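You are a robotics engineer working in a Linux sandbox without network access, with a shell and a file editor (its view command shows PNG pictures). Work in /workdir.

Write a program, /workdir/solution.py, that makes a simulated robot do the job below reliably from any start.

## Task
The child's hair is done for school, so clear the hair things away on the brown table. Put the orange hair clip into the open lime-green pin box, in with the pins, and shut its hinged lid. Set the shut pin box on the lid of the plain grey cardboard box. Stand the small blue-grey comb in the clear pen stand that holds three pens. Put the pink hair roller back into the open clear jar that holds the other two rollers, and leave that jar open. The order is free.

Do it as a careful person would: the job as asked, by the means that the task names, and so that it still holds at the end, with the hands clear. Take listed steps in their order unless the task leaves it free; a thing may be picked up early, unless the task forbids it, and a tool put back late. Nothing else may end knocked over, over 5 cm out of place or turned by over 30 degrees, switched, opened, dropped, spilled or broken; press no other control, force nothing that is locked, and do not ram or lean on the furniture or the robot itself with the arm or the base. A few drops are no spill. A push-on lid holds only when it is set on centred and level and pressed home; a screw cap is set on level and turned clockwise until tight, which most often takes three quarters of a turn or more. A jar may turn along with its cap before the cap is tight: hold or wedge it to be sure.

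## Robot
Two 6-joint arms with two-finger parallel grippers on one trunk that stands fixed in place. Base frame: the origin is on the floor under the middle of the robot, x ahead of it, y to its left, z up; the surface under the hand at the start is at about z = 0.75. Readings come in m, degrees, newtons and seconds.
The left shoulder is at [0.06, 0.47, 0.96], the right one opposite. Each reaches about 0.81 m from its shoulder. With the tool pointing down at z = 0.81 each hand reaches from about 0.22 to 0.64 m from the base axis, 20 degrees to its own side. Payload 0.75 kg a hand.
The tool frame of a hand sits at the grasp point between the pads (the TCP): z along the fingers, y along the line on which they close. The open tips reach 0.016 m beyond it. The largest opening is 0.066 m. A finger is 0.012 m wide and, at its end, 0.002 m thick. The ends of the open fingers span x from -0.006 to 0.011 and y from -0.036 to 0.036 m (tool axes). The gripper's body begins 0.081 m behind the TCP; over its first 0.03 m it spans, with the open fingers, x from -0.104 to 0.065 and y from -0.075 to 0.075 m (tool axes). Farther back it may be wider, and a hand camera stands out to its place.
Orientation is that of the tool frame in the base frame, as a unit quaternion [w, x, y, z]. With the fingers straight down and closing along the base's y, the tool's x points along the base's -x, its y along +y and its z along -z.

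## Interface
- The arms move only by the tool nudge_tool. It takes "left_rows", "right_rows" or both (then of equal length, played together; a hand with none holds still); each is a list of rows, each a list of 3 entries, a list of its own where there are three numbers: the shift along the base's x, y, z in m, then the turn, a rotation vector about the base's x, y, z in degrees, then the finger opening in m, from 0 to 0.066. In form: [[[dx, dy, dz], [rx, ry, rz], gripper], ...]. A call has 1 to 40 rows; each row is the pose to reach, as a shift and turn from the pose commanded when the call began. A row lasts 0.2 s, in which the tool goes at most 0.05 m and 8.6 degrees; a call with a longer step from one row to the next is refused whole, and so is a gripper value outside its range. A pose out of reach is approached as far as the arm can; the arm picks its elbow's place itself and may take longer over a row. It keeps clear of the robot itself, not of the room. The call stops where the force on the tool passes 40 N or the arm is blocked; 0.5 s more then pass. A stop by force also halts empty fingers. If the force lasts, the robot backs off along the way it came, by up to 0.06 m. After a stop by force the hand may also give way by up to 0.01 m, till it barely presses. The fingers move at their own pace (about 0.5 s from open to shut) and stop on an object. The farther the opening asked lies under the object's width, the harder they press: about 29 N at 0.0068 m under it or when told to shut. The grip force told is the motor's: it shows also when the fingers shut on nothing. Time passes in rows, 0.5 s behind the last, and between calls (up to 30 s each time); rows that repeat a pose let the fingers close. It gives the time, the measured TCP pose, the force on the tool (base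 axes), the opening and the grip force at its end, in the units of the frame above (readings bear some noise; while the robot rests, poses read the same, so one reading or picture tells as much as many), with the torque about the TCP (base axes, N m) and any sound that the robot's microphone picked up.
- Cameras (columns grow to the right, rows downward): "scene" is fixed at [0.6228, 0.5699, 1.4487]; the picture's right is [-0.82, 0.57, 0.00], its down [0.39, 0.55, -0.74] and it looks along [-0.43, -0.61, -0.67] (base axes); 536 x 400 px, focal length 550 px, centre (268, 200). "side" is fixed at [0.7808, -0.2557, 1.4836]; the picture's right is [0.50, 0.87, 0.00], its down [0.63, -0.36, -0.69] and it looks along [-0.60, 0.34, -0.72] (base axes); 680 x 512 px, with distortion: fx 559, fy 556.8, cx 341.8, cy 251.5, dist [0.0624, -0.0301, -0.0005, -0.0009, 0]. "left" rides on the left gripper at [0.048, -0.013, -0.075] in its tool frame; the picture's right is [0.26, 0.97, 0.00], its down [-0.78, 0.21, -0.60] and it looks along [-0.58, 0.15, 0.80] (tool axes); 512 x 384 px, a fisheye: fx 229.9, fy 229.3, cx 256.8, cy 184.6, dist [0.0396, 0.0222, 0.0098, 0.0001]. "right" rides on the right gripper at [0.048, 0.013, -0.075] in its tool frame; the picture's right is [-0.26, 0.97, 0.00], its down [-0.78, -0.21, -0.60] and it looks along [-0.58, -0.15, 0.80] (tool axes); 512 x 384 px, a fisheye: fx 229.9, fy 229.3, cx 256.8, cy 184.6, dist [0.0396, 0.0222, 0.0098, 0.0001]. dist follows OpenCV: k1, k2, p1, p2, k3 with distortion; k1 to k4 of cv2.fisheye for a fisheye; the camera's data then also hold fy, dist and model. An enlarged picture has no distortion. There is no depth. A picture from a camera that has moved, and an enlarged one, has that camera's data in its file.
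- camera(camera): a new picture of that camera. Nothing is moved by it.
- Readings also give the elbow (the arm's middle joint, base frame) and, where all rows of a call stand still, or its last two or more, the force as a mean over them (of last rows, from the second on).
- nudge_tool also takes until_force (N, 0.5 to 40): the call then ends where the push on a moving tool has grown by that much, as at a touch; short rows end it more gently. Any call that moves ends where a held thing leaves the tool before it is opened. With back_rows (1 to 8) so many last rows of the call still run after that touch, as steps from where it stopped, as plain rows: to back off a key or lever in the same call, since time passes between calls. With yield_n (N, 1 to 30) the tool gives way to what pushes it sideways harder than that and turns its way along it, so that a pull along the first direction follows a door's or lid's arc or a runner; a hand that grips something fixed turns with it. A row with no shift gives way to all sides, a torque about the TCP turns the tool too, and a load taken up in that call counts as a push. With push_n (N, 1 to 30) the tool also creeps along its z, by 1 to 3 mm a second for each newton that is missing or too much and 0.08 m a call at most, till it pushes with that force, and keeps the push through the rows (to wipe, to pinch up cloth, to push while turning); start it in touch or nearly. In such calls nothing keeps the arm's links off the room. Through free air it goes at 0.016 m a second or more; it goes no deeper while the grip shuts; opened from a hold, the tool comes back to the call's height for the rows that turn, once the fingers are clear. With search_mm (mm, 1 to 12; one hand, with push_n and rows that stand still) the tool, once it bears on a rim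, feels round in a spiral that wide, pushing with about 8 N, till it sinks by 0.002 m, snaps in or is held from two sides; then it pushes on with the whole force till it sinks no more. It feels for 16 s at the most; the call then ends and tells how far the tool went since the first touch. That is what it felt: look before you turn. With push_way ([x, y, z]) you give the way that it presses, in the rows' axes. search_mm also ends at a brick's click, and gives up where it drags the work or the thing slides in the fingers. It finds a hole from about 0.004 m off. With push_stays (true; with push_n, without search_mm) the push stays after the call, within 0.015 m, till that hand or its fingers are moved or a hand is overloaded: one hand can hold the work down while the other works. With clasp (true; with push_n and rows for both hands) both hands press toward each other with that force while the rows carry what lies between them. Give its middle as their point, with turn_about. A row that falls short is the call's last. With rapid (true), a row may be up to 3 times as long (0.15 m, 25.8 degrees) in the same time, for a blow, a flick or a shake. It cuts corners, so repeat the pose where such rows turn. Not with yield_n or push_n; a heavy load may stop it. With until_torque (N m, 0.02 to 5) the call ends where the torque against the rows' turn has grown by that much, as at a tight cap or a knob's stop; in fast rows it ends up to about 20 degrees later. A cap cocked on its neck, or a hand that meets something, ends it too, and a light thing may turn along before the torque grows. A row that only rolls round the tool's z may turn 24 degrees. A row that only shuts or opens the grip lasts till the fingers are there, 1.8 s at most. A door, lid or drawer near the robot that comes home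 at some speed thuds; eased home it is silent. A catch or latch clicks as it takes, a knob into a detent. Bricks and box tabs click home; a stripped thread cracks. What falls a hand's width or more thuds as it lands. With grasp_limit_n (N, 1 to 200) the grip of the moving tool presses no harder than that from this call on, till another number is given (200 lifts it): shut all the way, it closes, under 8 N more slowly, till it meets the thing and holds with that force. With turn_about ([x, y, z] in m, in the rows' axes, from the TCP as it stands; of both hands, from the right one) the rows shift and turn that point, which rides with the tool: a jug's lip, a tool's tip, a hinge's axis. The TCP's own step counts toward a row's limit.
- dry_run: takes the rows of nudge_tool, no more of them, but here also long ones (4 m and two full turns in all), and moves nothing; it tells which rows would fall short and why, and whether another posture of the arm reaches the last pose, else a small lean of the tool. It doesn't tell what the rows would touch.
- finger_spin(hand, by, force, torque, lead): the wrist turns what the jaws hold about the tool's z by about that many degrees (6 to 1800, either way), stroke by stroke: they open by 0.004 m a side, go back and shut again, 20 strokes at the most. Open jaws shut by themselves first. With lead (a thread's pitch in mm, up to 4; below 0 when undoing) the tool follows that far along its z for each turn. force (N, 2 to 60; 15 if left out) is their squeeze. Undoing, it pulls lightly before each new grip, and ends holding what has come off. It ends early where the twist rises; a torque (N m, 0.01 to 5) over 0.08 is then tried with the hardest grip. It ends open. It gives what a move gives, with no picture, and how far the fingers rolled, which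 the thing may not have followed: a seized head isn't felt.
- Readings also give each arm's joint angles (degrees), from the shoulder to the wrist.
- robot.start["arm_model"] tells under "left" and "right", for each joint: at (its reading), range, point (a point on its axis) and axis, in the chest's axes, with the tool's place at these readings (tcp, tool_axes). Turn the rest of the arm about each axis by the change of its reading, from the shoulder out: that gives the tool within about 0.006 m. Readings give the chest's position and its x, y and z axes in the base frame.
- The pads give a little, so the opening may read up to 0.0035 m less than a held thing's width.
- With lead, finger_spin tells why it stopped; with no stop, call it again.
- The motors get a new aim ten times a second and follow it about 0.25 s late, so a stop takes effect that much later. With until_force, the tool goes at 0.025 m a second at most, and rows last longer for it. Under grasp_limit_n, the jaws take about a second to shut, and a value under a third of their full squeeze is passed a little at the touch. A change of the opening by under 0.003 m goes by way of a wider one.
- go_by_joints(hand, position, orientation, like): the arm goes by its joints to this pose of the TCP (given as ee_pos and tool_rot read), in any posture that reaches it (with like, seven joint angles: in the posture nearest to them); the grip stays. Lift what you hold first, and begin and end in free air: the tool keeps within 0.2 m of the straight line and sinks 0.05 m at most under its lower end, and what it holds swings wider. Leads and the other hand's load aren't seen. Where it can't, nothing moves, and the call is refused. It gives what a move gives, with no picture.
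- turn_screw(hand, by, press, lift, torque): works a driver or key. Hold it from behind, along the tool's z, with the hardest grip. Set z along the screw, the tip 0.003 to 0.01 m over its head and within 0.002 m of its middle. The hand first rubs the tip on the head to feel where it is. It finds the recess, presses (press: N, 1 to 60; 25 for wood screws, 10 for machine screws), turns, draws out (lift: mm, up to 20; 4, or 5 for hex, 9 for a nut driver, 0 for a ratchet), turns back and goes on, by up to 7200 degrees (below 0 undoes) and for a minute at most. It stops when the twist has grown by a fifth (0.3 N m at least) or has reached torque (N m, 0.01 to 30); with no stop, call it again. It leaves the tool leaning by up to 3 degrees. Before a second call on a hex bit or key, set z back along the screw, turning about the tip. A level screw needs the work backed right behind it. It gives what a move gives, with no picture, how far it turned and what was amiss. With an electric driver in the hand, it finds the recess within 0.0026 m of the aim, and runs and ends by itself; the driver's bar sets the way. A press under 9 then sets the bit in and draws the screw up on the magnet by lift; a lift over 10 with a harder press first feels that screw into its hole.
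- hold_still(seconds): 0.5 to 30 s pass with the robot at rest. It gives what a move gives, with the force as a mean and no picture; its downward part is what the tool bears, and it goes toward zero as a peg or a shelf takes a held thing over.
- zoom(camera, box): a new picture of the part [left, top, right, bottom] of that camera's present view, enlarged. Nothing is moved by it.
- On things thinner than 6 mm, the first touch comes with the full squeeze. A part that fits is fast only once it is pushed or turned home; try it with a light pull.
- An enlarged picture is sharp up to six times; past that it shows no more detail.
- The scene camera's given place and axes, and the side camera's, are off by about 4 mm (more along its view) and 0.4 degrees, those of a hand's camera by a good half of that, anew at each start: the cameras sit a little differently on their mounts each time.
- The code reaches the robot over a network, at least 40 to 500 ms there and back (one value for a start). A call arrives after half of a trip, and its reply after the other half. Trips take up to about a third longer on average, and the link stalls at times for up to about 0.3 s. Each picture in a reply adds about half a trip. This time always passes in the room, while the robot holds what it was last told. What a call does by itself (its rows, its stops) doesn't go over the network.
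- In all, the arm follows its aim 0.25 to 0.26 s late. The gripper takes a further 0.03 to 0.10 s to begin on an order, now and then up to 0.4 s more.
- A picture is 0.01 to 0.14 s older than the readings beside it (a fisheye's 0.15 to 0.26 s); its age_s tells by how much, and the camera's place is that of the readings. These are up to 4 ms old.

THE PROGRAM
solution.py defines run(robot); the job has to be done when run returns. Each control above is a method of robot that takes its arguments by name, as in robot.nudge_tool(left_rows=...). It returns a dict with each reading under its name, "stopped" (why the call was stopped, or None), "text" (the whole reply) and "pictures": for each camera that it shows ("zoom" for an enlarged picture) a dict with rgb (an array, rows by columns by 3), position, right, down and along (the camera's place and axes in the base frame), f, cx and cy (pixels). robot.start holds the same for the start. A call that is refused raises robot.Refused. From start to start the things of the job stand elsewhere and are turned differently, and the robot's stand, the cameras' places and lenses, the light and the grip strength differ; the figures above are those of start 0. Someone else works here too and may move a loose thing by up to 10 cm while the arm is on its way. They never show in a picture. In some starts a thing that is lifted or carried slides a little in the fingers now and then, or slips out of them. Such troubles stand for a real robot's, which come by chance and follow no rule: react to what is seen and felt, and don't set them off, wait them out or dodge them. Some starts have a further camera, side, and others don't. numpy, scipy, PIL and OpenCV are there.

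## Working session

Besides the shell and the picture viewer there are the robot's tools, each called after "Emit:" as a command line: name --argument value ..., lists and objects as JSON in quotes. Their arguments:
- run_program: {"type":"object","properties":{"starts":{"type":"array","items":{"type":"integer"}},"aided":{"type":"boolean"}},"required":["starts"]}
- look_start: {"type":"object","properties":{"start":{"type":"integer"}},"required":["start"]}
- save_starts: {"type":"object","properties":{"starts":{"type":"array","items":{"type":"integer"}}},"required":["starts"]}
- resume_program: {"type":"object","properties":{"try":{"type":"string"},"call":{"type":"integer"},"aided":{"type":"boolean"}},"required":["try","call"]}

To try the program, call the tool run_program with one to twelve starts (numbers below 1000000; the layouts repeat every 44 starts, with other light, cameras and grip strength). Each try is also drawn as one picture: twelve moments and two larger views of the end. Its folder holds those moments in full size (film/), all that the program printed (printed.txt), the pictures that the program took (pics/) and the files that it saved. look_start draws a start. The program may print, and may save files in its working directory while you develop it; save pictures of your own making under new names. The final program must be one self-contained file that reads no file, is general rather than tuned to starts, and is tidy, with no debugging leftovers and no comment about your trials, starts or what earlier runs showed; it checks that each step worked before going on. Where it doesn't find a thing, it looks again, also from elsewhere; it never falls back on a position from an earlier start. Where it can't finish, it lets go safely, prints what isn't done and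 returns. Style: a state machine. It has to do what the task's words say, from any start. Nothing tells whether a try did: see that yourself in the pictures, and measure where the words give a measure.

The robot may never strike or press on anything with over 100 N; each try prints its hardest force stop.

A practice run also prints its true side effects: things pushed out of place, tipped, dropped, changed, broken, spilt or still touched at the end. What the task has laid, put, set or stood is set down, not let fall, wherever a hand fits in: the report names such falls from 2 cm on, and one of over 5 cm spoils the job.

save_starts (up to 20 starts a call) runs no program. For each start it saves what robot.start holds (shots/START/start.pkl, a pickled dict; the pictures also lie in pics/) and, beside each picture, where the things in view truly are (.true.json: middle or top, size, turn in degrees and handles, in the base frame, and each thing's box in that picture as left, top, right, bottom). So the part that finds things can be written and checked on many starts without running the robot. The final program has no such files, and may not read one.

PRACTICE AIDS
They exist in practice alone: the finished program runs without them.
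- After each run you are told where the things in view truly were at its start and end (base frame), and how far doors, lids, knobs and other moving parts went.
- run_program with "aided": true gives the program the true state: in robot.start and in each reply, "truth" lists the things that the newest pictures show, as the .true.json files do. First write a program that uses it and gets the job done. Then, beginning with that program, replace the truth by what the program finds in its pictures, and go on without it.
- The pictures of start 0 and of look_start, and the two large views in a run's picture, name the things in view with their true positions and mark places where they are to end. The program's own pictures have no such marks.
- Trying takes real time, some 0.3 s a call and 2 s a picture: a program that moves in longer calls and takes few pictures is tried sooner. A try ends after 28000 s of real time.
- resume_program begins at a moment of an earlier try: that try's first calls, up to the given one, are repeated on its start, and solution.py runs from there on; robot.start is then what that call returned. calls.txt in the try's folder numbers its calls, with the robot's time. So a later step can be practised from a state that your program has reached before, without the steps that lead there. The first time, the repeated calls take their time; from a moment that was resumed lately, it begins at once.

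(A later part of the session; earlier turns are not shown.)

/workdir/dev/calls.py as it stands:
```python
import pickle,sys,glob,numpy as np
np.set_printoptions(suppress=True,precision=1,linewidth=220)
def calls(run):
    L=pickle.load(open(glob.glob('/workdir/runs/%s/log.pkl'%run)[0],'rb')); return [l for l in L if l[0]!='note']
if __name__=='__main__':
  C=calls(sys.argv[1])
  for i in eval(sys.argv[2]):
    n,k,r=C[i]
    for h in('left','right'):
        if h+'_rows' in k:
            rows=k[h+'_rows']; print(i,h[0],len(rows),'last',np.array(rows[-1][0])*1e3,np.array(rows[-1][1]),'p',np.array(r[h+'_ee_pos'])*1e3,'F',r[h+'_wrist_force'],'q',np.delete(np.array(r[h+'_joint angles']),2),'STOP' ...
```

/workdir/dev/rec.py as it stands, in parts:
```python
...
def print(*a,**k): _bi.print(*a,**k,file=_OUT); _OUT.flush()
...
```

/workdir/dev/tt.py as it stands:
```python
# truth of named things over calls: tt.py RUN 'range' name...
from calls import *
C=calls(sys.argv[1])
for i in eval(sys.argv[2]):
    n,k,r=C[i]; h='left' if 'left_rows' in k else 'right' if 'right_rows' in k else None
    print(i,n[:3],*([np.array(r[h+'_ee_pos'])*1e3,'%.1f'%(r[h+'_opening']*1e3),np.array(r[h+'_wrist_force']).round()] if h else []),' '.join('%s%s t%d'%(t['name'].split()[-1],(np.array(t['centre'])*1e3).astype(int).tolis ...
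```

```bash
cd /workdir/dev && python3 tt.py 025_start24 'range(124,142)' 'pin box' 'hair pin' | cut -c1-220; python3 tt.py 025_start1 'range(150,168)' 'pin box' 'hair pin' | cut -c1-220; python3 - <<'E'
from calls import *
C=calls('025_start24')
for t in C[23][2]['truth']:
    if 'pin' in t['name']: print(t)
E
```

```text
124 nud [576.8 -97.  823.8] 18.1 [-24. -17.   2.] box[606,-109,760]t0pin[606,-108,755]t0pin[609,-95,755]t0pin[603,-122,755]t0 []
125 nud [574.7 -95.6 806.5] 18.1 [3. 2. 5.] box[606,-109,760]t0pin[606,-108,755]t0pin[609,-95,755]t0pin[603,-122,755]t0 
126 cam box[606,-109,760]t0pin[606,-108,755]t0pin[609,-95,755]t0pin[603,-122,755]t0 
127 nud [574.8 -93.9 789. ] 18.1 [-12.  -8.   4.] box[606,-109,760]t0pin[606,-108,755]t0pin[609,-95,755]t0pin[603,-122,755]t0 
128 nud [579.1 -94.8 784.4] 18.1 [7. 6. 4.] box[606,-109,760]t0pin[606,-108,755]t0pin[609,-95,755]t0pin[603,-122,755]t0 
129 nud [574.1 -95.9 775. ] 18.1 [-8. -7.  2.] box[606,-109,760]t0pin[606,-108,755]t0pin[609,-95,755]t0pin[603,-122,755]t0 
130 nud [573.7 -95.4 774.7] 2.1 [1. 1. 4.] box[604,-109,764]t8pin[578,-124,769]t97pin[600,-100,758]t172pin[613,-125,770]t30 
131 cam box[604,-109,764]t8pin[578,-124,769]t97pin[600,-100,758]t172pin[613,-125,770]t30 
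132 nud [576.5 -94.5 804.5] 2.1 [ 2.  2. -8.] box[607,-107,794]t8pin[581,-123,799]t97pin[603,-99,788]t172pin[615,-123,800]t30 
133 cam box[607,-107,794]t8pin[581,-123,799]t97pin[603,-99,788]t172pin[615,-123,800]t30 
134 nud [384.4 -27.7 820. ] 2.1 [14. 17. -5.] box[417,-35,809]t8pin[395,-56,814]t92pin[412,-28,803]t172pin[429,-49,815]t30 
135 nud [385.3 -24.2 810.1] 2.1 [-10. -14.   3.] box[418,-32,799]t8pin[396,-52,804]t92pin[413,-24,794]t172pin[430,-45,805]t30 
136 cam box[418,-31,799]t8pin[396,-52,805]t92pin[413,-24,794]t172pin[430,-45,805]t30 
137 nud [383.5 -25.9 786.8] 2.1 [-5. -5.  5.] box[416,-33,776]t7pin[395,-54,781]t93pin[411,-25,770]t173pin[428,-47,781]t30 
138 nud [386.2 -25.1 780.5] 2.1 [-3. -4.  4.] box[419,-32,770]t8pin[397,-53,775]t93pin[414,-25,764]t172pin[431,-46,776]t30 
139 nud [387.6 -22.7 778.3] 2.1 [2. 3. 4.] box[420,-30,768]t8pin[399,-51,773]t92pin[415,-22,762]t172pin[432,-44,774]t30 
140 nud [387.  -22.1 778.4] 12.0 [-4. -2. -0.] box[422,-32,760]t0pin[416,-20,755]t180pin[414,-53,763]t159pin[429,-42,755]t0 
141 nud [387.8 -23.5 792.1] 12.0 [ -2.  -4. -10.] box[422,-32,760]t0pin[416,-20,755]t180pin[414,-53,763]t159pin[429,-42,755]t0 
150 nud [ 651.9 -208.   826.1] 18.1 [-25. -10.   2.] box[636,-175,760]t0pin[637,-174,755]t0pin[650,-170,755]t0pin[623,-179,755]t0 []
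151 nud [ 655.6 -206.3  812.1] 18.1 [-23.  -9.   4.] box[636,-175,760]t0pin[650,-170,755]t0pin[637,-174,755]t0pin[623,-179,755]t0 
152 cam box[636,-175,760]t0pin[650,-170,755]t0pin[637,-174,755]t0pin[623,-179,755]t0 
153 nud [ 653.8 -208.6  789.4] 18.1 [-7. -2.  5.] box[636,-174,760]t0pin[636,-174,755]t0pin[650,-170,755]t0pin[623,-179,755]t0 
154 nud [ 658.  -205.4  789.8] 18.1 [-24. -10.   4.] box[636,-174,760]t0pin[650,-170,755]t0pin[636,-174,755]t0pin[623,-179,755]t0 
155 nud [ 655.6 -206.7  780. ] 18.1 [2. 2. 5.] box[636,-174,760]t0pin[650,-170,755]t0pin[636,-174,755]t0pin[623,-179,755]t0 
156 nud [ 655.  -207.5  777.6] 1.7 [-10.  -4.   5.] box[636,-176,764]t8pin[632,-169,761]t8pin[623,-172,761]t8pin[616,-174,770]t86 
157 cam box[636,-176,764]t8pin[632,-169,760]t8pin[623,-172,760]t8pin[616,-174,770]t86 
158 nud [ 654.1 -208.6  802.8] 1.7 [ 8.  4. -9.] box[635,-177,789]t8pin[632,-170,785]t8pin[623,-173,785]t8pin[616,-175,795]t87 
159 cam box[635,-177,789]t8pin[632,-170,785]t8pin[623,-173,786]t8pin[616,-175,795]t87 
160 nud [ 457.4 -108.2  822.3] 1.7 [17. 12. -8.] box[421,-100,806]t8pin[414,-98,802]t8pin[410,-106,802]t8pin[406,-113,812]t87 
161 nud [ 460.4 -105.5  816. ] 1.7 [-12.  -8.   5.] box[424,-98,800]t8pin[417,-95,796]t8pin[413,-104,795]t8pin[409,-111,805]t86 
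162 cam box[424,-98,799]t8pin[417,-95,795]t8pin[413,-104,795]t8pin[409,-111,805]t86 
163 nud [ 458.1 -108.6  792.4] 1.7 [1. 0. 5.] box[421,-101,777]t8pin[414,-99,773]t8pin[410,-107,773]t8pin[406,-114,783]t87 
164 nud [ 461.7 -106.6  786.5] 1.7 [-10. -10.   5.] box[425,-99,770]t8pin[418,-96,766]t8pin[414,-104,766]t8pin[410,-111,776]t87 
165 nud [ 456.5 -106.5  780. ] 1.7 [2. 1. 7.] box[420,-99,764]t8pin[412,-96,760]t8pin[408,-105,760]t8pin[405,-112,770]t87 
166 nud [ 455.8 -105.7  779.3] 11.9 [-1. -1.  5.] box[420,-102,760]t0pin[412,-100,755]t0pin[410,-109,755]t0pin[406,-116,765]t90 
167 nud [ 455.4 -104.8  791.6] 11.9 [ -1.  -0. -10.] box[419,-102,760]t0pin[411,-100,755]t0pin[405,-116,765]t90pin[408,-109,755]t0 
{'name': 'pin box', 'centre': [0.606, -0.109, 0.76], 'size': [0.063, 0.057, 0.02], 'yaw': 168.0, 'tilt': 0, 'foot_top_z': [0.75, 0.77]}
{'name': 'pin box lid', 'centre': [0.598, -0.148, 0.799], 'handles': [[0.596, -0.153, 0.831]], 'moves': 'turns', 'axis': [0.98, -0.21, 0.0], 'pivot': [0.6, -0.138, 0.77], 'now': 101.1, 'shut_open': [0.0, 115.0]}
{'name': 'hair pin', 'centre': [0.603, -0.122, 0.755], 'size': [0.046, 0.005, 0.002], 'yaw': 173.0, 'tilt': 0, 'foot_top_z': [0.754, 0.756]}
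{'name': 'hair pin', 'centre': [0.606, -0.108, 0.755], 'size': [0.046, 0.005, 0.002], 'yaw': 168.0, 'tilt': 0, 'foot_top_z': [0.754, 0.756]}
{'name': 'hair pin', 'centre': [0.609, -0.095, 0.755], 'size': [0.046, 0.005, 0.002], 'yaw': 163.0, 'tilt': 0, 'foot_top_z': [0.754, 0.756]}
```

```bash
cd /workdir/src && cat 30_arm.py
```

```text
# ---------------------------------------------------------------- arms

# A hand's frame has the tool's axes and its origin midway between the fingertips.
TIPS = Pose([0.003, 0, 0.016])
FULLY_OPEN, SQUEEZE = 0.066, 20

# A finger by distance from its tip: half its width, and its inner and outer face beyond half the opening.
FINGER = np.array([[0.0, 0.0052, 0.0, 0.0023], [0.01, 0.0083, 0.0007, 0.007], [0.03, 0.0145, 0.002, 0.0165],
                   [0.05, 0.0205, 0.003, 0.025], [0.062, 0.026, 0.003, 0.027], [0.1, 0.026, 0.003, 0.027]])
TIP_OUTLINE = np.array([[0.0109, 0.0166, -0.03], [0.0052, 0.0023, 0], [0.0052, 0, 0], [-0.0045, 0, 0],
                        [-0.0147, 0.0027, -0.03]])


# In an arm with a straighter elbow than this, friction alone reads as a large force while shoulder and elbow turn
# against each other.
STRETCHED = 48 * RAD


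def bent(q, least):
    """Joint positions drawn in towards the shoulder until the elbow is bent by at least so much."""
    return q + np.maximum(least - q[..., 2:3], 0) * [0, -0.43, 1, 0, -0.57, 0]


def unstretched(path):
    """The path, continued until the arm is no longer stretched: up by the shoulder, then down by the elbow."""
    last, lack = path[-1], STRETCHED - path[-1, 2]
    if lack <= 0:
        return path
    lifted = last + [0, -0.43 * lack - 0.01, -0.005, 0, 0.43 * lack, 0]
    return np.vstack([path, np.linspace(last, lifted, 5)[1:], np.linspace(lifted, bent(last, STRETCHED), 6)[1:]])


def strain(q):
    """The cost of a stretched arm."""
    return 3 * np.clip((STRETCHED + 8 * RAD - q[..., 2]) / (20 * RAD), 0, None) ** 2


class Arm:
    """One arm: its kinematics, what its joints' friction does, and how far its readings are off."""

    def __init__(self, robot, name):
        self.robot, self.name = robot, name
        model = robot.start["arm_model"][name]
        point = np.array(model["point"])
        self.shoulder = point[1] + robot.start["chest position"]
        upper = point[3] - point[1]
        self.lengths = norm(upper), norm(point[5] - point[3]), norm(np.array(model["tcp"]) - point[5])
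        self.crook = np.arctan2(norm(upper[:2]), upper[2]) - model["at"][1] * RAD
        low, high = np.array(model["range"])[[0, 1, 3, 4, 5, 6]].T
        self.low = np.maximum(low + 4, [-180, -180, 29, -180, 12, -180]) * RAD
        self.high = (high - [4, 2.5, 25, 4, 4, 4]) * RAD
        self.clicked = False
        self.read(robot.start)
        self.asked = min(self.opening, FULLY_OPEN)
        self.mount = (self.reading @ TIPS).inv() @ View(robot.start["pictures"][name]).pose

        # Friction: a joint's aim leads it the way it last moved, and must cross a dead band to turn it round.
        self.band = np.array([0.14, 1.05, 0.5, 0.15, 0.25, 0.15]) * RAD
        self._assume_rest(np.array([0, 0.6, 0, 0, 0, 0]))

        # Joint offsets (6), the map's frame against the base (6), the camera's mount (6), sag (2).
        self.errors = np.zeros(20)
        self.error_cov = np.diag(np.r_[[3 * RAD] * 6, [0.006] * 3, [0.4 * RAD] * 3,
                                       [0.0025] * 3, [0.25 * RAD] * 3, [1.5 * RAD] * 2] ** 2)
        tcp = self._slopes(lambda e: self.true_pose(self.q, e))[:3] * (np.arange(20) < 6)
        self.errors, self.error_cov = kalman(self.errors, self.error_cov, tcp, np.zeros(3), 0.006 ** 2 * np.eye(3))

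    def read(self, reply):
        w, x, y, z = reply[self.name + "_tool_rot"]
        self.reading = Pose(reply[self.name + "_ee_pos"], Rotation.from_quat([x, y, z, w]).as_matrix())
        self.q = self.inverse(self.reading)
        self.opening = reply[self.name + "_opening"]
        self.clicked = self.clicked or "click" in str(reply.get("heard"))

    # Kinematics of the TCP, in the robot's own frame.

    def _links(self, q):
        swing = turn(2, q[..., 0])
        upper, fore = swing @ turn(1, q[..., 1] + self.crook), swing @ turn(1, q[..., 1] + q[..., 2])
        return upper, fore, fore @ turn(2, q[..., 3]) @ turn(1, q[..., 4]) @ turn(2, q[..., 5])

    def forward(self, q):
        links = self._links(q)
        return Pose(self.shoulder + sum(n * M[..., 2] for n, M in zip(self.lengths, links)), links[2])

    def skeleton(self, q):
        """Shoulder, elbow, wrist and TCP."""
        steps = [n * M[..., 2] for n, M in zip(self.lengths, self._links(q))]
        return self.shoulder + np.cumsum(np.stack([0 * steps[0]] + steps, -2), -2)

    def inverse(self, pose):
        a, b, c = self.lengths
        wrist = pose.p - c * pose.R[..., 2] - self.shoulder
        bend = np.arccos(np.clip((norm(wrist) ** 2 - a * a - b * b) / (2 * a * b), -1, 1))
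        lean = np.arctan2(norm(wrist[..., :2]), wrist[..., 2]) - np.arctan2(b * np.sin(bend), a + b * np.cos(bend))
        swing = np.arctan2(wrist[..., 1], wrist[..., 0])
        W = (turn(2, swing) @ turn(1, lean + bend)).swapaxes(-1, -2) @ pose.R
        return np.stack([swing, lean - self.crook, bend + self.crook, np.arctan2(W[..., 1, 2], W[..., 0, 2]),
                         np.arccos(np.clip(W[..., 2, 2], -1, 1)), np.arctan2(W[..., 2, 1], -W[..., 2, 0])], -1)

    def slack(self, q):
        """How far the joints are from their limits, a straight elbow and a straight wrist; below 0 is out."""
        return np.minimum(q - self.low, self.high - q).min(-1)

    # The hand's true pose, in the map's frame.

    def _load(self, q):
        """Gravity's pull on each joint, about 1 in a middling posture."""
        upper, fore = np.sin(q[..., 1] + self.crook), np.sin(q[..., 1] + q[..., 2])
        return np.stack(np.broadcast_arrays(0, upper + 0.6 * fore, fore, 0, 0, 0), -1)

    def _offsets(self, q, errors):
        return errors[:6] + (self._load(q) - 1) * np.r_[0, errors[18:], 0, 0, 0]

    @staticmethod
    def _map_frame(errors):
        middle = Pose([0.45, 0, TABLE])
        return middle.nudged(errors[6:12]) @ middle.inv()

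    def true_pose(self, q, errors=None):
        errors = self.errors if errors is None else errors
        return self._map_frame(errors) @ self.forward(q + self._offsets(q, errors)) @ TIPS

    def joints_for(self, pose):
        q = self.inverse(self._map_frame(self.errors).inv() @ pose @ TIPS.inv())
        return q - self._offsets(q, self.errors)

    def raised(self, q, rise, slant=0):
        """Joint positions on the hand's way up, at first on a slant, as nearly as the joints allow."""
        heights = np.linspace(0, rise, 2 + int(rise / 0.014))[:, None]
        path = self.joints_for(self.true_pose(q).shifted(heights * UP + np.minimum(heights, 0.05) * slant))
        path = bent(np.where(np.abs(path - q).max(0) < 1.2, path, q), min(q[2] - 0.5 * RAD, STRETCHED))
        return np.clip(path, np.minimum(self.low, q), np.maximum(self.high, q))

    @property
    def pose(self):
        return self.true_pose(self.q)

    def lens_pose(self, errors=None):
        """The camera's pose in the hand's frame."""
        return self.mount.nudged((self.errors if errors is None else errors)[12:18])

    def _camera(self, errors):
        return self.true_pose(self.q, errors) @ self.lens_pose(errors)

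    def _slopes(self, pose_of):
        here = pose_of(self.errors)
        return np.array([here.step_to(pose_of(self.errors + e)) for e in 1e-5 * np.eye(20)]).T / 1e-5

    def hide_in(self, view):
        """Marks what this arm covers in a fixed camera's picture."""
        joints, cube = self.skeleton(self.q), grid(*[[-1, 1]] * 3)
        for a, b in zip(joints[:2], joints[1:]):
            view.hide(np.vstack([a + 0.05 * cube, b + 0.05 * cube]))
        view.hide(self.pose.apply(np.vstack([cube * [0.085, 0.075, 0.05] + [-0.03, 0, -0.15],
                                             cube * [0.015, 0.045, 0.005], cube * 0.04 + [0, 0, -0.22]])))

    def hide_fingers(self, view):
        """Marks what the fingers and their rail cover in this hand's own picture."""
        own = view.at(self.lens_pose())
        back, half, inner, outer = np.array([np.interp(np.arange(0, 0.1, 0.005), FINGER[:, 0], c) for c in FINGER.T])
        for side in (-1, 1):
            own.hide(np.vstack([np.stack([s * (x + 0.0004), side * (self.opening / 2 + y), 0.0004 - back], -1)
                                for s in (-1, 1) for x, y in ((half, inner), (0.003 + 0.55 * half, outer))]))
        rows, columns = np.indices(view.hidden.shape)
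        view.hidden[(rows > 0.8 * len(rows)) | (np.hypot(columns - view.c[0], rows - view.c[1]) > 1.1 * view.f[0])] = 1

    def find_fingertips(self, views):
        """Learns how the camera sits on its mount from the outline of the fully open fingers."""
        red, _, blue = np.mean([v.rgb for v in views], 0, dtype=np.float32).transpose(2, 0, 1)
        backdrop = blur(np.minimum(red + 1.5 * np.abs(red - blue), 190), 0.7)
        own, shift = views[0].at(self.lens_pose()), np.zeros(3)
        for span, count in ((0.007, 19), (0.001, 7), (0.0003, 7)):
            shifts = shift + grid(*[np.linspace(-span, span, count)] * 3)
            contrast = 0
            for side, (start, points) in itertools.product((1, -1), ((0, 16), (2, 6), (3, 16))):
                ends = (TIP_OUTLINE[start:start + 2] + [0, FULLY_OPEN / 2, 0]) * [1, side, 1]
                px = np.float32(own.project(np.linspace(*ends, points + 2)[1:-1] - shifts[:, None]))
                out = np.float32(side * unit(px[:, -1:] - px[:, :1])[..., ::-1] * [-1, 1])
                outside, inside = (cv2.remap(backdrop, px + s * out, None, cv2.INTER_LINEAR) for s in (1, -1))
                contrast = contrast + (outside - inside).sum(1)
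            shift = shifts[contrast.argmax()]
        H = self._slopes(lambda e: self.lens_pose(e).inv())[:3]
        self.errors, self.error_cov = kalman(self.errors, self.error_cov, H, -shift @ own.pose.R,
                                             0.0004 ** 2 * np.eye(3))

    def locate(self, view, table):
        """Finds the true pose of this hand's picture on the map and learns the arm's errors from it."""
        self.reading = view.pose @ (TIPS @ self.mount).inv()
        self.q = self.inverse(self.reading)
        self.hide_fingers(view)
        H, before = self._slopes(self._camera), self.errors
        found = table.locate(view.at(self._camera(before)), H @ self.error_cov @ H.T)
        if found:
            noise = found[1] + np.diag([0.0002 ** 2] * 3 + [(0.06 * RAD) ** 2] * 3)
            for _ in range(2):
                H = self._slopes(self._camera)
                miss = self._camera(self.errors).step_to(found[0]) + H @ (self.errors - before)
                self.errors, cov = kalman(before, self.error_cov, H, miss, noise)
            self.error_cov = cov
        view.pose = self._camera(self.errors)
        return found is not None

    # Moving.

    def _without_droop(self, q):
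        return q - self._load(q) * np.array([0, 1.2, 0.4, 0, 0, 0]) * RAD

    def _assume_rest(self, way):
        self.way, self.lead = way, way * self.band
        self.aim = self.forward(self._without_droop(self.q) + self.lead)

    def _send(self, aims, **options):
        """Plays the joints' aims as rows, in as many calls as that takes; gives why it stopped, if it did."""
        poses = self.forward(np.array(aims))
        index = 0
        while index < len(poses):
            rows, last = [], np.zeros(6)
            while index < len(poses) and len(rows) < 36 and norm(last[3:]) < 110 * RAD:
                step = self.aim.step_to(poses[index])
                parts = int(max(norm(step[:3] - last[:3]) / 0.048, norm(step[3:] - last[3:]) / (8.2 * RAD))) + 1
                rows += list(np.linspace(last, step, parts + 1)[1:])
                last, index = step, index + 1
            rows = [[r[:3].tolist(), (r[3:] / RAD).tolist(), self.asked] for r in rows]
            reply = self.robot.nudge_tool(**{self.name + "_rows": rows}, **options)
            self.read(reply)
            self.aim = poses[index - 1]
            if reply["stopped"]:
                return reply["stopped"]
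        return None

    def follow(self, path, touching=False, retries=4):
        """Runs through joint positions, with the aims leading by as much as friction holds the joints back."""
        start = self.q
        way, last, aims = self.way, start, []
        for q in path:
            moves = np.abs(q - last) > 0.05 * RAD
            way, last = np.where(moves, np.sign(q - last), way), np.where(moves, q, last)
            aims.append(self._without_droop(q) + self.lead + (way - self.way) * self.band)
        stopped = self._send(aims)
        travel = np.abs(self.q - start)
        self.error_cov[range(6), range(6)] += (0.12 * RAD) ** 2 * np.minimum(travel / (15 * RAD), 3)
        self.error_cov[range(6, 9), range(6, 9)] += 0.0004 ** 2 * min(travel.max() / (15 * RAD), 3)
        if stopped:
            self._assume_rest(np.zeros(6))
            if "force" in stopped and self.q[2] < STRETCHED + 4 * RAD and retries and not touching:
                return self.follow(path[norm(path - self.q).argmin():], retries=retries - 1)
            raise Trouble(f"the {self.name} arm stopped: {stopped}")
        self.way, self.lead = way, aims[-1] - self._without_droop(path[-1] if touching else self.q)

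    def line_to(self, goal, speed=0.012):
        """The joint positions along a straight line; speed is in metres a row."""
        step = self.pose.step_to(goal)
        count = int(max(norm(step[:3]) / speed, norm(step[3:]) / (5 * RAD))) + 1
        return self.joints_for(self.pose.nudged(np.linspace(0, 1, count + 1)[1:, None] * step))

    def move(self, goal, speed=0.012, within=None, touching=False):
        """Goes straight to the goal; with within, corrects until it is that near, height counting half."""
        path = self.line_to(goal, speed)
        if self.slack(path).min() < min(-2 * RAD, self.slack(self.q) - RAD):
            raise Trouble(f"the {self.name} arm can't reach along that line")
        self.follow(path, touching)
        for _ in range(4 if within else 0):
            if norm((goal.p - self.pose.p) * [1, 1, 0.5]) < within:
                break
            self.follow(self.line_to(goal, 0.002))

    def grip(self, opening):
        """Sets the fingers and waits for them; gives the opening that they reach."""
        self.asked = float(np.clip(opening, 0, FULLY_OPEN))
        rows = [[[0, 0, 0], [0, 0, 0], self.asked]] * 3
        for _ in range(2):
            reply = self.robot.nudge_tool(**{self.name + "_rows": rows}, grasp_limit_n=SQUEEZE)
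            self.read(reply)
            if not reply["stopped"]:
                break
            self._assume_rest(np.zeros(6))
        return self.opening

    def open(self):
        if self.asked < FULLY_OPEN:
            self.grip(FULLY_OPEN)

    def touch_down(self, farthest):
        """Sinks in short moves until the hand or its load bears on something; tells whether it does."""
        start = self.pose
        for depth in np.arange(0.003, farthest, 0.003):
            self.move(start.shifted(-depth * UP), 0.003, touching=True)
            if self.pose.p[2] > start.p[2] - depth + 0.0028:
                return True
        return False
```

```bash
cd /workdir/dev && cat x_res.py rec.py x_trace.py build.py ed.py; sed -n 125,134p ../runs/025_start24/calls.txt | cut -c1-250
```

```text
def run(robot):
    job=restore(robot,17,52,'choose')
    drive(job,job.choose,lambda j,s:'roller' in j.done)
STOP_AT=1
# development only: records every call, keeps prints out of the tool's reply
import pickle as _pk, time as _time, traceback as _tb, builtins as _bi
_OUT=open('out.txt','w')
def print(*a,**k): _bi.print(*a,**k,file=_OUT); _OUT.flush()
np.set_printoptions(suppress=True,precision=1,linewidth=200)
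LOG=[]
def _pack(r):
    r=dict(r); r['pictures']={c:{**p,'rgb':cv2.imencode('.png',p['rgb'])[1]} for c,p in (r.get('pictures') or {}).items()}
    return r
class Rec:
    def __init__(s,robot): s._r=robot; s.start=robot.start; s.Refused=robot.Refused; s.n=0; s.truth=robot.start.get('truth'); LOG.append(('start',{},_pack(robot.start)))
    seen={}
    def watch(s,T):
        job=JOB and JOB[0]; busy={'roller':'hair roller','comb':'fine comb','clip':'orange hair clip','pin box':'pin box'}.get(job and job.held and job.name)
        for t in T:
            n,c=t['name'],np.array(t['centre'])*1e3
            if n in('pin box lid','orange hair clip jaw','hair pin','pen') or n==busy or (busy=='pin box' and 'clip' in n): s.seen.pop(n,None); continue
            if n=='hair roller':
                if t['foot_top_z'][0]>0.752 and t['tilt']<45: continue
            if n in s.seen and sum(u['name']==n for u in T)<(4 if n=='hair roller' else 2):
                c0,t0,k=s.seen[n]
                if 2.5<norm(c-c0)<(110 if n in('fine comb','orange hair clip','pin box','hair roller','roller jar','pen stand','gift box lid') else 30) or abs(t.get('tilt',0)-t0.get('tilt',0))>8: print('   >> #%d-%d'%(k,s.n),n,c-c0,'yaw',t0.get('yaw'),t.get('yaw'),'tilt',t.get('tilt'))
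                elif norm(c-c0)<=2.5: c=c0
            s.seen[n]=(c,t,s.n)
    def __getattr__(s,name):
        def call(**k):
            r=getattr(s._r,name)(**k); s.n+=1; LOG.append((name,k,_pack(r))); s.truth=r.get('truth') or s.truth
            if r.get('stopped'): print('   !! stopped',s.n,r['stopped'][:75],'e%.0f'%r['left_joint angles' if 'left_rows' in k else 'right_joint angles'][3])
            s.watch(r.get('truth') or [])
            for key in r:
                if 'sound' in key or 'hear' in key: print('   ~~',s.n,key,r[key])
                if 'out of reach' in key: print('   !! short',s.n,r[key])
            return r
        return call
def note(tag,**k): LOG.append(('note',tag,copy.deepcopy(k)))
_inner=run
def run(robot):
    t0=_time.time()
    try: _inner(Rec(robot))
    except BaseException: print(_tb.format_exc()); _bi.print('CRASH',_tb.format_exc().splitlines()[-1])
    finally:
        print('real %.0f s, cpu %.0f s, calls %d'%(_time.time()-t0,_time.process_time(),sum(l[0]!='note' for l in LOG)))
        _pk.dump(LOG,open('log.pkl','wb'))
# development only: traces the job
import time as _t
def _tr(cls,name,after):
    f=getattr(cls,name)
    def g(self,*a,**k):
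        t0=_t.process_time(); r=f(self,*a,**k); after(self,r,_t.process_time()-t0,*a); return r
    g.__name__=name; setattr(cls,name,g)
def _pp(P): return (np.array(P.p),np.array(P.R))
def _hd(H): z=H.R[:,2]; return '(%.0f,%.0f,%.0f) tilt %.0f az %.0f cam %s'%(*((H.p-TABLE*UP)*1e3),np.arccos(-z[2])/RAD,np.arctan2(z[1],z[0])/RAD,'up' if H.R[2,0]>0 else 'dn')
JOB=[]; JOBSTATE=['']; VERBOSE=False
for _n in('survey','choose','pick','deliver','shut','verify','recover','set_down','finish'):
    def _mk(n,f):
        def g(self):
            JOB[:]=[self]; JOBSTATE[0]=n; _snap(self,n); print('==',n,self.name,'call',self.robot.n); note('state',name=n,thing=self.name,holder=self.holder)
            if n=='recover' and self.tries['trouble']>=STOP_AT: return None
            r=f(self)
            if n=='choose' and r!=self.finish:
                p=self.plan; print('  plan',self.step,self.name,'->',self.holder,p.arm.name,'%.1f'%p.cost,*([_hd(self.scene.pose(self.name)@p.grasp),'=>',_hd(p.place@p.grasp)] if p.grasp is not None else [_hd(p.place)]))
            if n=='survey': print('  ',' | '.join('%s (%.0f,%.0f) %.0f° q%.2f'%(k,*v.pose.p[:2]*1e3,v.pose.yaw/RAD,v.quality) for k,v in self.scene.things.items())); note('scene',points=np.float32(self.scene.points()))
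            return r
        g.__name__=n; return g
    setattr(Job,_n,_mk(_n,getattr(Job,_n)))
STOP_AT=3
def _look(self,v,dt):
    note('view',name='%s'%self.name,hand=self.arm.name,pose=_pp(v.pose),tool=_pp(self.arm.pose),ok=v.located,hidden=np.packbits(v.hidden),held=self.held and _pp(self.plan.grasp),n=self.robot.n,opening=self.arm.opening,
         things={k:(_pp(s.pose),s.angle) for k,s in self.scene.things.items()})
    if not v.located or max(MATCH)<0.52: print('  look',self.robot.n,v.located,'%.2f'%max(MATCH))
    if VERBOSE or (norm(JUMP[0][:3])>0.003 and self.tries['survey'] and self.name and JOBSTATE[0] in('pick','deliver','shut')): print('  jump #%d'%self.robot.n,JUMP[0][:3]*1e3,JUMP[0][3:]/RAD,'m%.2f'%max(MATCH),'elbow %.0f'%(self.arm.q[2]/RAD))
    MATCH.clear()
MATCH=[]; JUMP=[]
_al=Arm.locate
def _locate(self,view,table):
    q=self.inverse(view.pose @ (TIPS @ self.mount).inv()); b=self.true_pose(q); r=_al(self,view,table); d=b.step_to(self.pose); JUMP[:]=[d,b]; return r
Arm.locate=_locate
_tr(TableMap,'_align',lambda s,r,dt,*a:MATCH.append(r[2]))
_tr(Job,'look',_look)
_ff=Scene.follow
def _follow(self,name,views):
    b=self.things[name]; r=_ff(self,name,views); s=self.things[name]; d=b.pose.step_to(s.pose)
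    print('  follow',name,'#%d'%JOB[0].robot.n,'' if r else 'LOST',d[:2]*1e3,'%.1f° q%.2f'%(d[5]/RAD,s.quality),'lid %.1f'%(s.angle/RAD) if name=='pin box' else ''); return r
Scene.follow=_follow
_ch=Job.check_hold
def _check(self,view):
    look=self.held.look; SL.clear(); r=_ch(self,view)
    d=Pose().step_to(best_of(SL[1:]).pose@look.inv())
    print('  hold #%d'%self.robot.n,'' if r else 'SLID','%.1f'%(self.arm.opening*1e3),'q',*['%.2f'%s.quality for s in SL],d[:3]*1e3,'%.1f°'%(d[4]/RAD)); return r
SL=[]
_tr(Job,'sight_load',lambda s,r,dt,*a:SL.append(r))
_cf=Scene.confirm
def _confirm(self,name,view):
    b=self.things[name]; s=self.refit(name,[view],b); r=_cf(self,name,view); print('  confirm',name,r,(s.pose.p-b.pose.p)[:2]*1e3,'q%.2f'%s.quality); return r
Scene.confirm=_confirm
_tr(Scene,'is_stowed',lambda s,r,dt,n,v:print('  stowed',n,r,*([(s.pose(HOLDERS[n]).inv()@s.pose(n)).p*1e3,'q%.2f'%s.things[n].quality] if n in s.things and n in('clip','pin box') else [])))
_tr(Arm,'touch_down',lambda s,r,dt,f:print('  touch #%d'%s.robot.n,r,'z %.1f'%((s.pose.p[2]-TABLE)*1e3)))
Job.check_hold=_check
_tr(Job,'lower',lambda s,r,dt,hand,rise:print('  lowered #%d'%s.robot.n,'err',(s.arm.pose.p-hand.p)*1e3,'%.1f°'%(norm(s.arm.pose.step_to(hand)[3:])/RAD)))
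_tr(Job,'plan_placing',lambda s,r,dt:print('  placing',s.holder,_hd(s.plan.place@s.plan.grasp),*(['rel',(s.scene.pose(s.holder).inv()@s.plan.place).p*1e3] if s.holder else []),'%.1fs'%dt))
_tr(Arm,'grip',lambda s,r,dt,o:o==0 and print('  grip #%d'%s.robot.n,'%.1f'%(r*1e3),'z %.1f'%((s.pose.p[2]-TABLE)*1e3)))
_tr(Scene,'study_jar',lambda s,r,dt,v:print('  rings',r,np.ravel([c.mean(0)[:2]*1e3 for c in np.split(s.contents['jar'],r)]) if r>=2 else ''))

import pickle as _p, os as _os
class _P(_p.Pickler):
    def persistent_id(s,o):
        if isinstance(o,type) and globals().get(o.__name__) is o and o.__name__ not in('Counter',): return o.__name__
        if JOB and o is JOB[0].robot: return 'robot'
        if isinstance(o,Shape): return 'shape:'+[k for k in SHAPES if SHAPES[k] is o][0]
        if JOB and o is JOB[0].scene.table and s.lean: return 'table'
class _U(_p.Unpickler):
    def persistent_load(s,n): return s.given[n] if n in s.given else SHAPES[n[6:]] if n.startswith('shape:') else globals()[n]
def _dump(o,f,lean):
    with open(f,'wb') as h: p=_P(h); p.lean=lean; p.dump(o)
def _load(f,**given):
    u=_U(open(f,'rb')); u.given=given; return u.load()
def _snap(job,state):
    k=job.tries['survey']
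    if not _os.path.exists('table%d.pkl'%k): _dump(job.scene.table,'table%d.pkl'%k,False)
    _dump((job,state,k),'snap%d_%s.pkl'%(job.robot.n,state),True)
RESUME=None
def restore(robot,run,call,state):
    import glob; d='/workdir/runs/'+run
    job,state,k=_load('%s/snap%d_%s.pkl'%(d,call,state),robot=robot,table=None); job.held=getattr(job,'held',None); job.scene.latched=getattr(job.scene,'latched','lid' in job.done); job.scene.table=_load('%s/table%d.pkl'%(d,k)); robot.n=call; JOB[:]=[job]
    return job
def drive(job,state,until=None):
    while state and job.tries['trouble']<2*MOST_TROUBLES:
        try: state=state()
        except (Trouble,job.robot.Refused) as t: print('Trouble:',t); state=job.recover
        if until and until(job,state): break
def true(robot,*names):
    return ' '.join('%s %s'%(t['name'],np.array(t['centre'])*1e3) for t in robot.truth or [] if t['name'] in names)
import glob,sys
# usage: build.py [extra dev files...]   -> /workdir/solution.py ; with no extras gives the clean program
parts=[open(f).read() for f in sorted(glob.glob('/workdir/src/[0-9]*.py'))]
core=''.join(parts).rstrip()+'\n'
open('/workdir/dev/core.py','w').write(core)
extra=''.join('\n\n'+open('/workdir/dev/'+f).read() for f in sys.argv[1:])
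open('/workdir/solution.py','w').write(core+extra)
import glob
def edit(f,*pairs):
    f=glob.glob('/workdir/src/%s*.py'%f)[0] if f.isdigit() else f
    s=open(f).read()
    for a,b in pairs:
        assert s.count(a)==1,(f,s.count(a),a)
        s=s.replace(a,b)
    open(f,'w').write(s)
def cut(f,a,b,new):
    f=glob.glob('/workdir/src/%s*.py'%f)[0]
    s=open(f).read(); assert s.count(a)==1,(f,s.count(a),a)
    i=s.index(a); j=s.index(b,i) if b else len(s)
    open(f,'w').write(s[:i]+new+s[j:])
125 262.1 s nudge_tool
126 262.2 s camera
127 263.9 s nudge_tool
128 264.9 s nudge_tool
129 266.2 s nudge_tool
130 268.0 s nudge_tool
131 268.2 s camera
132 270.3 s nudge_tool
133 270.4 s camera
134 279.1 s nudge_tool
```

```bash
cd /workdir/dev && cat > x_close.py <<'E'
def run(robot):
    def show(tag,r):
        T=r['truth']; b=[t for t in T if t['name']=='pin box'][0]
        print(tag,'t %.2f'%r['t'],'open %.1f'%(r['right_opening']*1e3),'F %.1f'%r['right_grip_force'],'box',np.array(b['centre'])*1e3,b['yaw'],b['tilt'],sorted([(np.round(np.array(t['centre'])*1e3).astype(int).tolist(),t['tilt']) for t in T if t['name']=='hair pin']),r['stopped'] or '')
    def g(*ops,**k):
        r=robot.nudge_tool(right_rows=[[[0,0,0],[0,0,0],o/1e3] for o in ops],**k); show(str(ops[:1]+ops[-1:])+str(k),r); return r
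    show('start',robot.start)
    for rep in range(3):
        g(8,8); g(0,0,0,grasp_limit_n=3); g(0,0,0,grasp_limit_n=20); g(12,12)
    print(g(12)['text'][:900])
    g(*np.arange(11.5,-0.1,-0.5).tolist()); g(12,12)
    g(6,6); g(3,3); g(0,0,0); g(12,12)
E
python3 build.py x_close.py rec.py
```

```text
(no output)
```

Emit:
resume_program --try "025_start24" --call 129 --aided true

```text
start 24: the program ran to its end; ended at 268 s after 1 calls; force stops 0; side effects: none; picture: runs/026_start24/film.png
truly, at the start (base frame, m): orange hair clip middle [0.656, -0.175, 0.751], turned -142.0 degrees; pin box middle [0.606, -0.109, 0.76], turned 168.0 degrees; pin box lid middle [0.598, -0.148, 0.799], turned to 101.1 degrees (shut 0.0, open 115.0); gift box lid middle [0.636, 0.128, 0.811], turned -45.0 degrees; fine comb middle [0.319, 0.036, 0.751], turned -45.0 degrees; pen stand middle [0.417, 0.177, 0.788], turned -45.0 degrees; hair roller middle [0.449, -0.148, 0.78], turned 110.0 degrees; roller jar middle [0.495, 0.071, 0.794], turned -45.0 degrees; pen middle [0.408, 0.176, 0.812], turned -42.0 degrees; pen middle [0.431, 0.153, 0.811], turned -46.0 degrees; pen middle [0.416, 0.193, 0.808], turned -44.0 degrees; hair roller middle [0.48, 0.075, 0.784], turned -99.0 degrees; hair roller middle [0.506, 0.082, 0.784], turned -99.0 degrees; charging plug middle [0.48, 0.261, 0.753], turned -174.0 degrees; folded notice middle [0.339, 0.401, 0.765], its own corners [[0.305, 0.317, 0.75], [0.331, 0.32, 0.807], [0.314, 0.479, 0.807], [0.288, 0.476, 0.75]], 53% lying open
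truly, at the end (base frame, m): orange hair clip middle [0.656, -0.175, 0.751], turned -142.0 degrees; pin box middle [0.606, -0.109, 0.76], turned 168.0 degrees; pin box lid middle [0.597, -0.147, 0.799], turned to 101.1 degrees (shut 0.0, open 115.0); gift box lid middle [0.636, 0.128, 0.811], turned -45.0 degrees; fine comb middle [0.41, 0.162, 0.801], turned -43.0 degrees; pen stand middle [0.417, 0.177, 0.788], turned -45.0 degrees; hair roller middle [0.497, 0.053, 0.784], turned 121.0 degrees; roller jar middle [0.496, 0.07, 0.794], turned -49.0 degrees; hair pin middle [0.606, -0.108, 0.755], turned 168.0 degrees; hair pin middle [0.609, -0.095, 0.755], turned 163.0 degrees; hair pin middle [0.603, -0.122, 0.755], turned 173.0 degrees; orange hair clip jaw middle [0.654, -0.177, 0.758], turned to -0.0 degrees (shut 0.0, open 26.0); hair roller middle [0.508, 0.08, 0.784], turned -104.0 degrees; hair roller middle [0.482, 0.075, 0.784], turned -102.0 degrees; gift box middle [0.636, 0.128, 0.779], turned -45.0 degrees; dressing comb middle [0.741, 0.065, 0.752], turned 26.0 degrees
truly, parts that move: pin box lid turns from 0 (shut) to 115 (open) degrees: 101.1 at the start, 101.1 to 101.1 on the way, 101.1 at the end; orange hair clip jaw turns from 0 (shut) to 26 (open) degrees: -0 at the start, -0 to -0 on the way, -0 at the end; right wardrobe door turns from 0 (shut) to 88 (open) degrees: 0 at the start, 0 to 0 on the way, 0 at the end
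CRASH NameError: name 'JOB' is not defined. Did you mean: 'Job'?
```

```bash
cd /workdir/dev && sed -i '1i JOB=[]' x_close.py && python3 build.py x_close.py rec.py
```

```text
(no output)
```

Emit:
resume_program --try "025_start24" --call 129 --aided true

```text
start 24: the program ran to its end; ended at 268 s after 1 calls; force stops 0; side effects: none; picture: runs/027_start24/film.png
truly, at the start (base frame, m): orange hair clip middle [0.656, -0.175, 0.751], turned -142.0 degrees; pin box middle [0.606, -0.109, 0.76], turned 168.0 degrees; pin box lid middle [0.598, -0.148, 0.799], turned to 101.1 degrees (shut 0.0, open 115.0); gift box lid middle [0.636, 0.128, 0.811], turned -45.0 degrees; fine comb middle [0.319, 0.036, 0.751], turned -45.0 degrees; pen stand middle [0.417, 0.177, 0.788], turned -45.0 degrees; hair roller middle [0.449, -0.148, 0.78], turned 110.0 degrees; roller jar middle [0.495, 0.071, 0.794], turned -45.0 degrees; pen middle [0.408, 0.176, 0.812], turned -42.0 degrees; pen middle [0.431, 0.153, 0.811], turned -46.0 degrees; pen middle [0.416, 0.193, 0.808], turned -44.0 degrees; hair roller middle [0.48, 0.075, 0.784], turned -99.0 degrees; hair roller middle [0.506, 0.082, 0.784], turned -99.0 degrees; charging plug middle [0.48, 0.261, 0.753], turned -174.0 degrees; folded notice middle [0.339, 0.401, 0.765], its own corners [[0.305, 0.317, 0.75], [0.331, 0.32, 0.807], [0.314, 0.479, 0.807], [0.288, 0.476, 0.75]], 53% lying open
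truly, at the end (base frame, m): orange hair clip middle [0.656, -0.175, 0.751], turned -142.0 degrees; pin box middle [0.606, -0.109, 0.76], turned 168.0 degrees; pin box lid middle [0.597, -0.147, 0.799], turned to 101.1 degrees (shut 0.0, open 115.0); gift box lid middle [0.636, 0.128, 0.811], turned -45.0 degrees; fine comb middle [0.41, 0.162, 0.801], turned -43.0 degrees; pen stand middle [0.417, 0.177, 0.788], turned -45.0 degrees; hair roller middle [0.497, 0.053, 0.784], turned 121.0 degrees; roller jar middle [0.496, 0.07, 0.794], turned -49.0 degrees; hair pin middle [0.606, -0.108, 0.755], turned 168.0 degrees; hair pin middle [0.609, -0.095, 0.755], turned 163.0 degrees; hair pin middle [0.603, -0.122, 0.755], turned 173.0 degrees; orange hair clip jaw middle [0.654, -0.177, 0.758], turned to -0.0 degrees (shut 0.0, open 26.0); hair roller middle [0.508, 0.08, 0.784], turned -104.0 degrees; hair roller middle [0.482, 0.075, 0.784], turned -102.0 degrees; gift box middle [0.636, 0.128, 0.779], turned -45.0 degrees; dressing comb middle [0.741, 0.065, 0.752], turned 26.0 degrees
truly, parts that move: pin box lid turns from 0 (shut) to 115 (open) degrees: 101.1 at the start, 101.1 to 101.1 on the way, 101.1 at the end; orange hair clip jaw turns from 0 (shut) to 26 (open) degrees: -0 at the start, -0 to -0 on the way, -0 at the end
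CRASH TypeError: unhashable type: 'list'
```

```bash
cat /workdir/runs/027_start24/out.txt | cut -c1-260
```

```text
start t 266.20 open 18.0 F 0.0 box [ 606. -109.  760.] 168.0 0 [([603, -122, 755], 0), ([606, -108, 755], 0), ([609, -95, 755], 0)] 
Traceback (most recent call last):
  File "solution.py", line 1956, in run
    try: _inner(Rec(robot))
         ~~~~~~^^^^^^^^^^^^
  File "solution.py", line 1912, in run
    g(8,8); g(0,0,0,grasp_limit_n=3); g(0,0,0,grasp_limit_n=20); g(12,12)
    ~^^^^^
  File "solution.py", line 1909, in g
    r=robot.nudge_tool(right_rows=[[[0,0,0],[0,0,0],o/1e3] for o in ops],**k); show(str(ops[:1]+ops[-1:])+str(k),r); return r
  File "solution.py", line 1946, in call
    s.watch(r.get('truth') or [])
    ~~~~~~~^^^^^^^^^^^^^^^^^^^^^^
  File "solution.py", line 1931, in watch
    job=JOB and JOB[0]; busy={'roller':'hair roller','comb':'fine comb','clip':'orange hair clip','pin box':'pin box'}.get(job and job.held and job.name)
                             ~~~~~~~~~~~~~~~~~~~~~~~~~~~~~~~~~~~~~~~~~~~~~~~~~~~~~~~~~~~~~~~~~~~~~~~~~~~~~~~~~~~~~~~~~~~~~^^^^^^^^^^^^^^^^^^^^^^^^^^^^^^^
TypeError: unhashable type: 'list'

real 1 s, cpu 0 s, calls 2
```

```bash
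cd /workdir/dev && sed -i '1s/.*/JOB=[None]/' x_close.py && python3 build.py x_close.py rec.py
```

```text
(no output)
```

Emit:
resume_program --try "025_start24" --call 129 --aided true

```text
start 24: the program ran to its end; ended at 299 s after 19 calls; force stops 0; side effects: hair pin tipped; hair pin tipped; picture: runs/028_start24/film.png
truly, at the start (base frame, m): orange hair clip middle [0.656, -0.175, 0.751], turned -142.0 degrees; pin box middle [0.606, -0.109, 0.76], turned 168.0 degrees; pin box lid middle [0.598, -0.148, 0.799], turned to 101.1 degrees (shut 0.0, open 115.0); gift box lid middle [0.636, 0.128, 0.811], turned -45.0 degrees; fine comb middle [0.319, 0.036, 0.751], turned -45.0 degrees; pen stand middle [0.417, 0.177, 0.788], turned -45.0 degrees; hair roller middle [0.449, -0.148, 0.78], turned 110.0 degrees; roller jar middle [0.495, 0.071, 0.794], turned -45.0 degrees; pen middle [0.408, 0.176, 0.812], turned -42.0 degrees; pen middle [0.431, 0.153, 0.811], turned -46.0 degrees; pen middle [0.416, 0.193, 0.808], turned -44.0 degrees; hair roller middle [0.48, 0.075, 0.784], turned -99.0 degrees; hair roller middle [0.506, 0.082, 0.784], turned -99.0 degrees; charging plug middle [0.48, 0.261, 0.753], turned -174.0 degrees; folded notice middle [0.339, 0.401, 0.765], its own corners [[0.305, 0.317, 0.75], [0.331, 0.32, 0.807], [0.314, 0.479, 0.807], [0.288, 0.476, 0.75]], 53% lying open
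truly, at the end (base frame, m): orange hair clip middle [0.656, -0.175, 0.751], turned -142.0 degrees; pin box middle [0.606, -0.109, 0.76], turned 166.0 degrees; pin box lid middle [0.596, -0.149, 0.799], turned to 103.5 degrees (shut 0.0, open 115.0); gift box lid middle [0.636, 0.128, 0.811], turned -45.0 degrees; fine comb middle [0.41, 0.162, 0.801], turned -43.0 degrees; pen stand middle [0.417, 0.177, 0.788], turned -45.0 degrees; hair roller middle [0.497, 0.053, 0.784], turned 121.0 degrees; roller jar middle [0.496, 0.07, 0.794], turned -49.0 degrees; hair pin middle [0.617, -0.103, 0.758], turned -153.0 degrees; hair pin middle [0.627, -0.113, 0.756], turned -119.0 degrees; orange hair clip jaw middle [0.654, -0.177, 0.758], turned to -0.0 degrees (shut 0.0, open 26.0); hair roller middle [0.508, 0.08, 0.784], turned -104.0 degrees; hair roller middle [0.482, 0.075, 0.784], turned -102.0 degrees; gift box middle [0.636, 0.128, 0.779], turned -45.0 degrees; dressing comb middle [0.741, 0.065, 0.752], turned 26.0 degrees; hair band middle [0.833, -0.019, 0.752]
truly, parts that move: pin box lid turns from 0 (shut) to 115 (open) degrees: 101.1 at the start, 101.1 to 103.5 on the way, 103.5 at the end; orange hair clip jaw turns from 0 (shut) to 26 (open) degrees: -0 at the start, -0 to -0 on the way, -0 at the end
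```

```bash
cat /workdir/runs/028_start24/out.txt | grep -v '>>' | cut -c1-260
```

```text
start t 266.20 open 18.0 F 0.0 box [ 606. -109.  760.] 168.0 0 [([603, -122, 755], 0), ([606, -108, 755], 0), ([609, -95, 755], 0)] 
(8, 8){} t 267.60 open 8.1 F 0.0 box [ 606. -109.  760.] 168.0 0 [([603, -122, 755], 0), ([606, -108, 755], 0), ([609, -95, 755], 0)] 
(0, 0){'grasp_limit_n': 3} t 269.50 open 2.7 F 4.0 box [ 604. -109.  764.] 168.0 7 [([601, -128, 759], 7), ([604, -113, 759], 7), ([609, -99, 759], 7)] 
(0, 0){'grasp_limit_n': 20} t 270.80 open 2.3 F 18.0 box [ 604. -109.  764.] 168.0 7 [([600, -128, 759], 7), ([604, -113, 759], 7), ([609, -99, 759], 7)] 
(12, 12){} t 272.00 open 12.1 F 0.0 box [ 601. -111.  760.] 162.0 0 [([599, -130, 755], 0), ([601, -115, 755], 0), ([607, -101, 755], 0)] 
(8, 8){} t 273.00 open 8.4 F 0.0 box [ 601. -111.  760.] 162.0 0 [([599, -130, 755], 0), ([601, -115, 755], 0), ([607, -101, 755], 0)] 
(0, 0){'grasp_limit_n': 3} t 275.00 open 2.5 F 5.8 box [ 604. -108.  764.] 167.0 7 [([607, -117, 760], 7), ([610, -105, 760], 7), ([612, -92, 760], 7)] 
(0, 0){'grasp_limit_n': 20} t 276.20 open 2.0 F 17.5 box [ 604. -108.  764.] 167.0 8 [([607, -117, 760], 8), ([610, -104, 760], 8), ([612, -91, 760], 8)] 
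(12, 12){} t 277.40 open 12.3 F 0.1 box [ 600. -110.  760.] 161.0 0 [([603, -119, 755], 0), ([606, -107, 755], 0), ([610, -94, 755], 0)] 
(8, 8){} t 278.50 open 8.3 F 0.0 box [ 600. -110.  760.] 160.0 0 [([603, -119, 755], 0), ([606, -107, 755], 0), ([610, -94, 755], 0)] 
(0, 0){'grasp_limit_n': 3} t 280.60 open 2.4 F 3.7 box [ 603. -108.  764.] 167.0 7 [([595, -107, 759], 170), ([615, -95, 771], 31), ([616, -109, 761], 7)] 
(0, 0){'grasp_limit_n': 20} t 281.90 open 2.3 F 17.7 box [ 603. -107.  764.] 167.0 7 [([595, -106, 759], 170), ([615, -94, 771], 32), ([616, -108, 761], 7)] 
(12, 12){} t 283.90 open 12.2 F 0.0 box [ 601. -110.  760.] 162.0 0 [([591, -109, 756], 177), ([613, -112, 755], 0), ([617, -103, 764], 23)] 
(12, 12){} t 284.80 open 12.2 F 0.1 box [ 601. -110.  760.] 162.0 0 [([591, -109, 756], 177), ([613, -112, 755], 0), ([617, -103, 764], 23)] 
t: 284.8
left_ee_pos: [0.2828, 0.4872, 1.0248]
left_tool_rot: [0.001, -0.028, 1.0, 0.008]
left_wrist_force: [3.6, 0.4, -0.4]
left_mean force: [3.55, 0.21, -0.52]
left_torque: [0.01, -0.03, 0.01]
left_opening: 0.0661
left_grip_force: 0.0
left_joint angles: [-3.6, -25.4, 0.0, 121.5, -0.9, 83.9, -0.3]
left_elbow: [-0.0149, 0.4615, 1.2571]
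right_ee_pos: [0.5724, -0.0954, 0.7738]
right_tool_rot: [-0.03, 0.768, 0.622, 0.149]
right_wrist_force: [-3.9, -2.4, 0.4]
right_mean force: [-9.5, -6.11, 0.21]
right_torque: [-0.16, 0.01, 0.05]
right_opening: 0.0122
right_grip_force: 0.1
right_joint angles: [34.7, 60.7, 0.0, 46.8, 5.7, 55.7, 134.1]
right_elbow: [0.3004, -0.3041, 1.0569]
right joints allow a turn about the tool's z of: [40.0, -310.0]
chest position: [-0.0001, -0.0002, 0.9601]
chest axes: [[1.0, 0.0, 0.0], [0.0, 1.0, 0.0], [0.0, 0.0, 1.0]]
(11.5, 0.0){} t 291.20 open 2.2 F 20.0 box [ 603. -108.  764.] 168.0 7 [([590, -111, 759], 170), ([614, -102, 762], 14), ([615, -113, 761], 7)] 
(12, 12){} t 292.40 open 12.1 F 0.0 box [ 601. -110.  760.] 163.0 0 [([588, -112, 756], 177), ([613, -116, 755], 0), ([613, -105, 756], 7)] 
(6, 6){} t 293.50 open 6.2 F 0.1 box [ 602. -110.  760.] 163.0 0 [([588, -112, 756], 177), ([613, -116, 755], 0), ([613, -105, 756], 6)] 
(3, 3){} t 294.50 open 9.0 F 0.6 box [ 603. -111.  760.] 163.0 0 [([590, -113, 756], 177), ([614, -116, 755], 0), ([614, -105, 756], 7)] 
(0, 0){} t 296.40 open 2.1 F 20.8 box [ 603. -108.  764.] 168.0 7 [([591, -111, 757], 173), ([614, -101, 763], 17), ([625, -110, 763], 97)] 
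(12, 12){} t 298.50 open 11.9 F 0.1 box [ 606. -109.  760.] 166.0 0 [([593, -113, 755], 180), ([617, -103, 758], 10), ([627, -113, 756], 90)] 
real 22 s, cpu 0 s, calls 20
```

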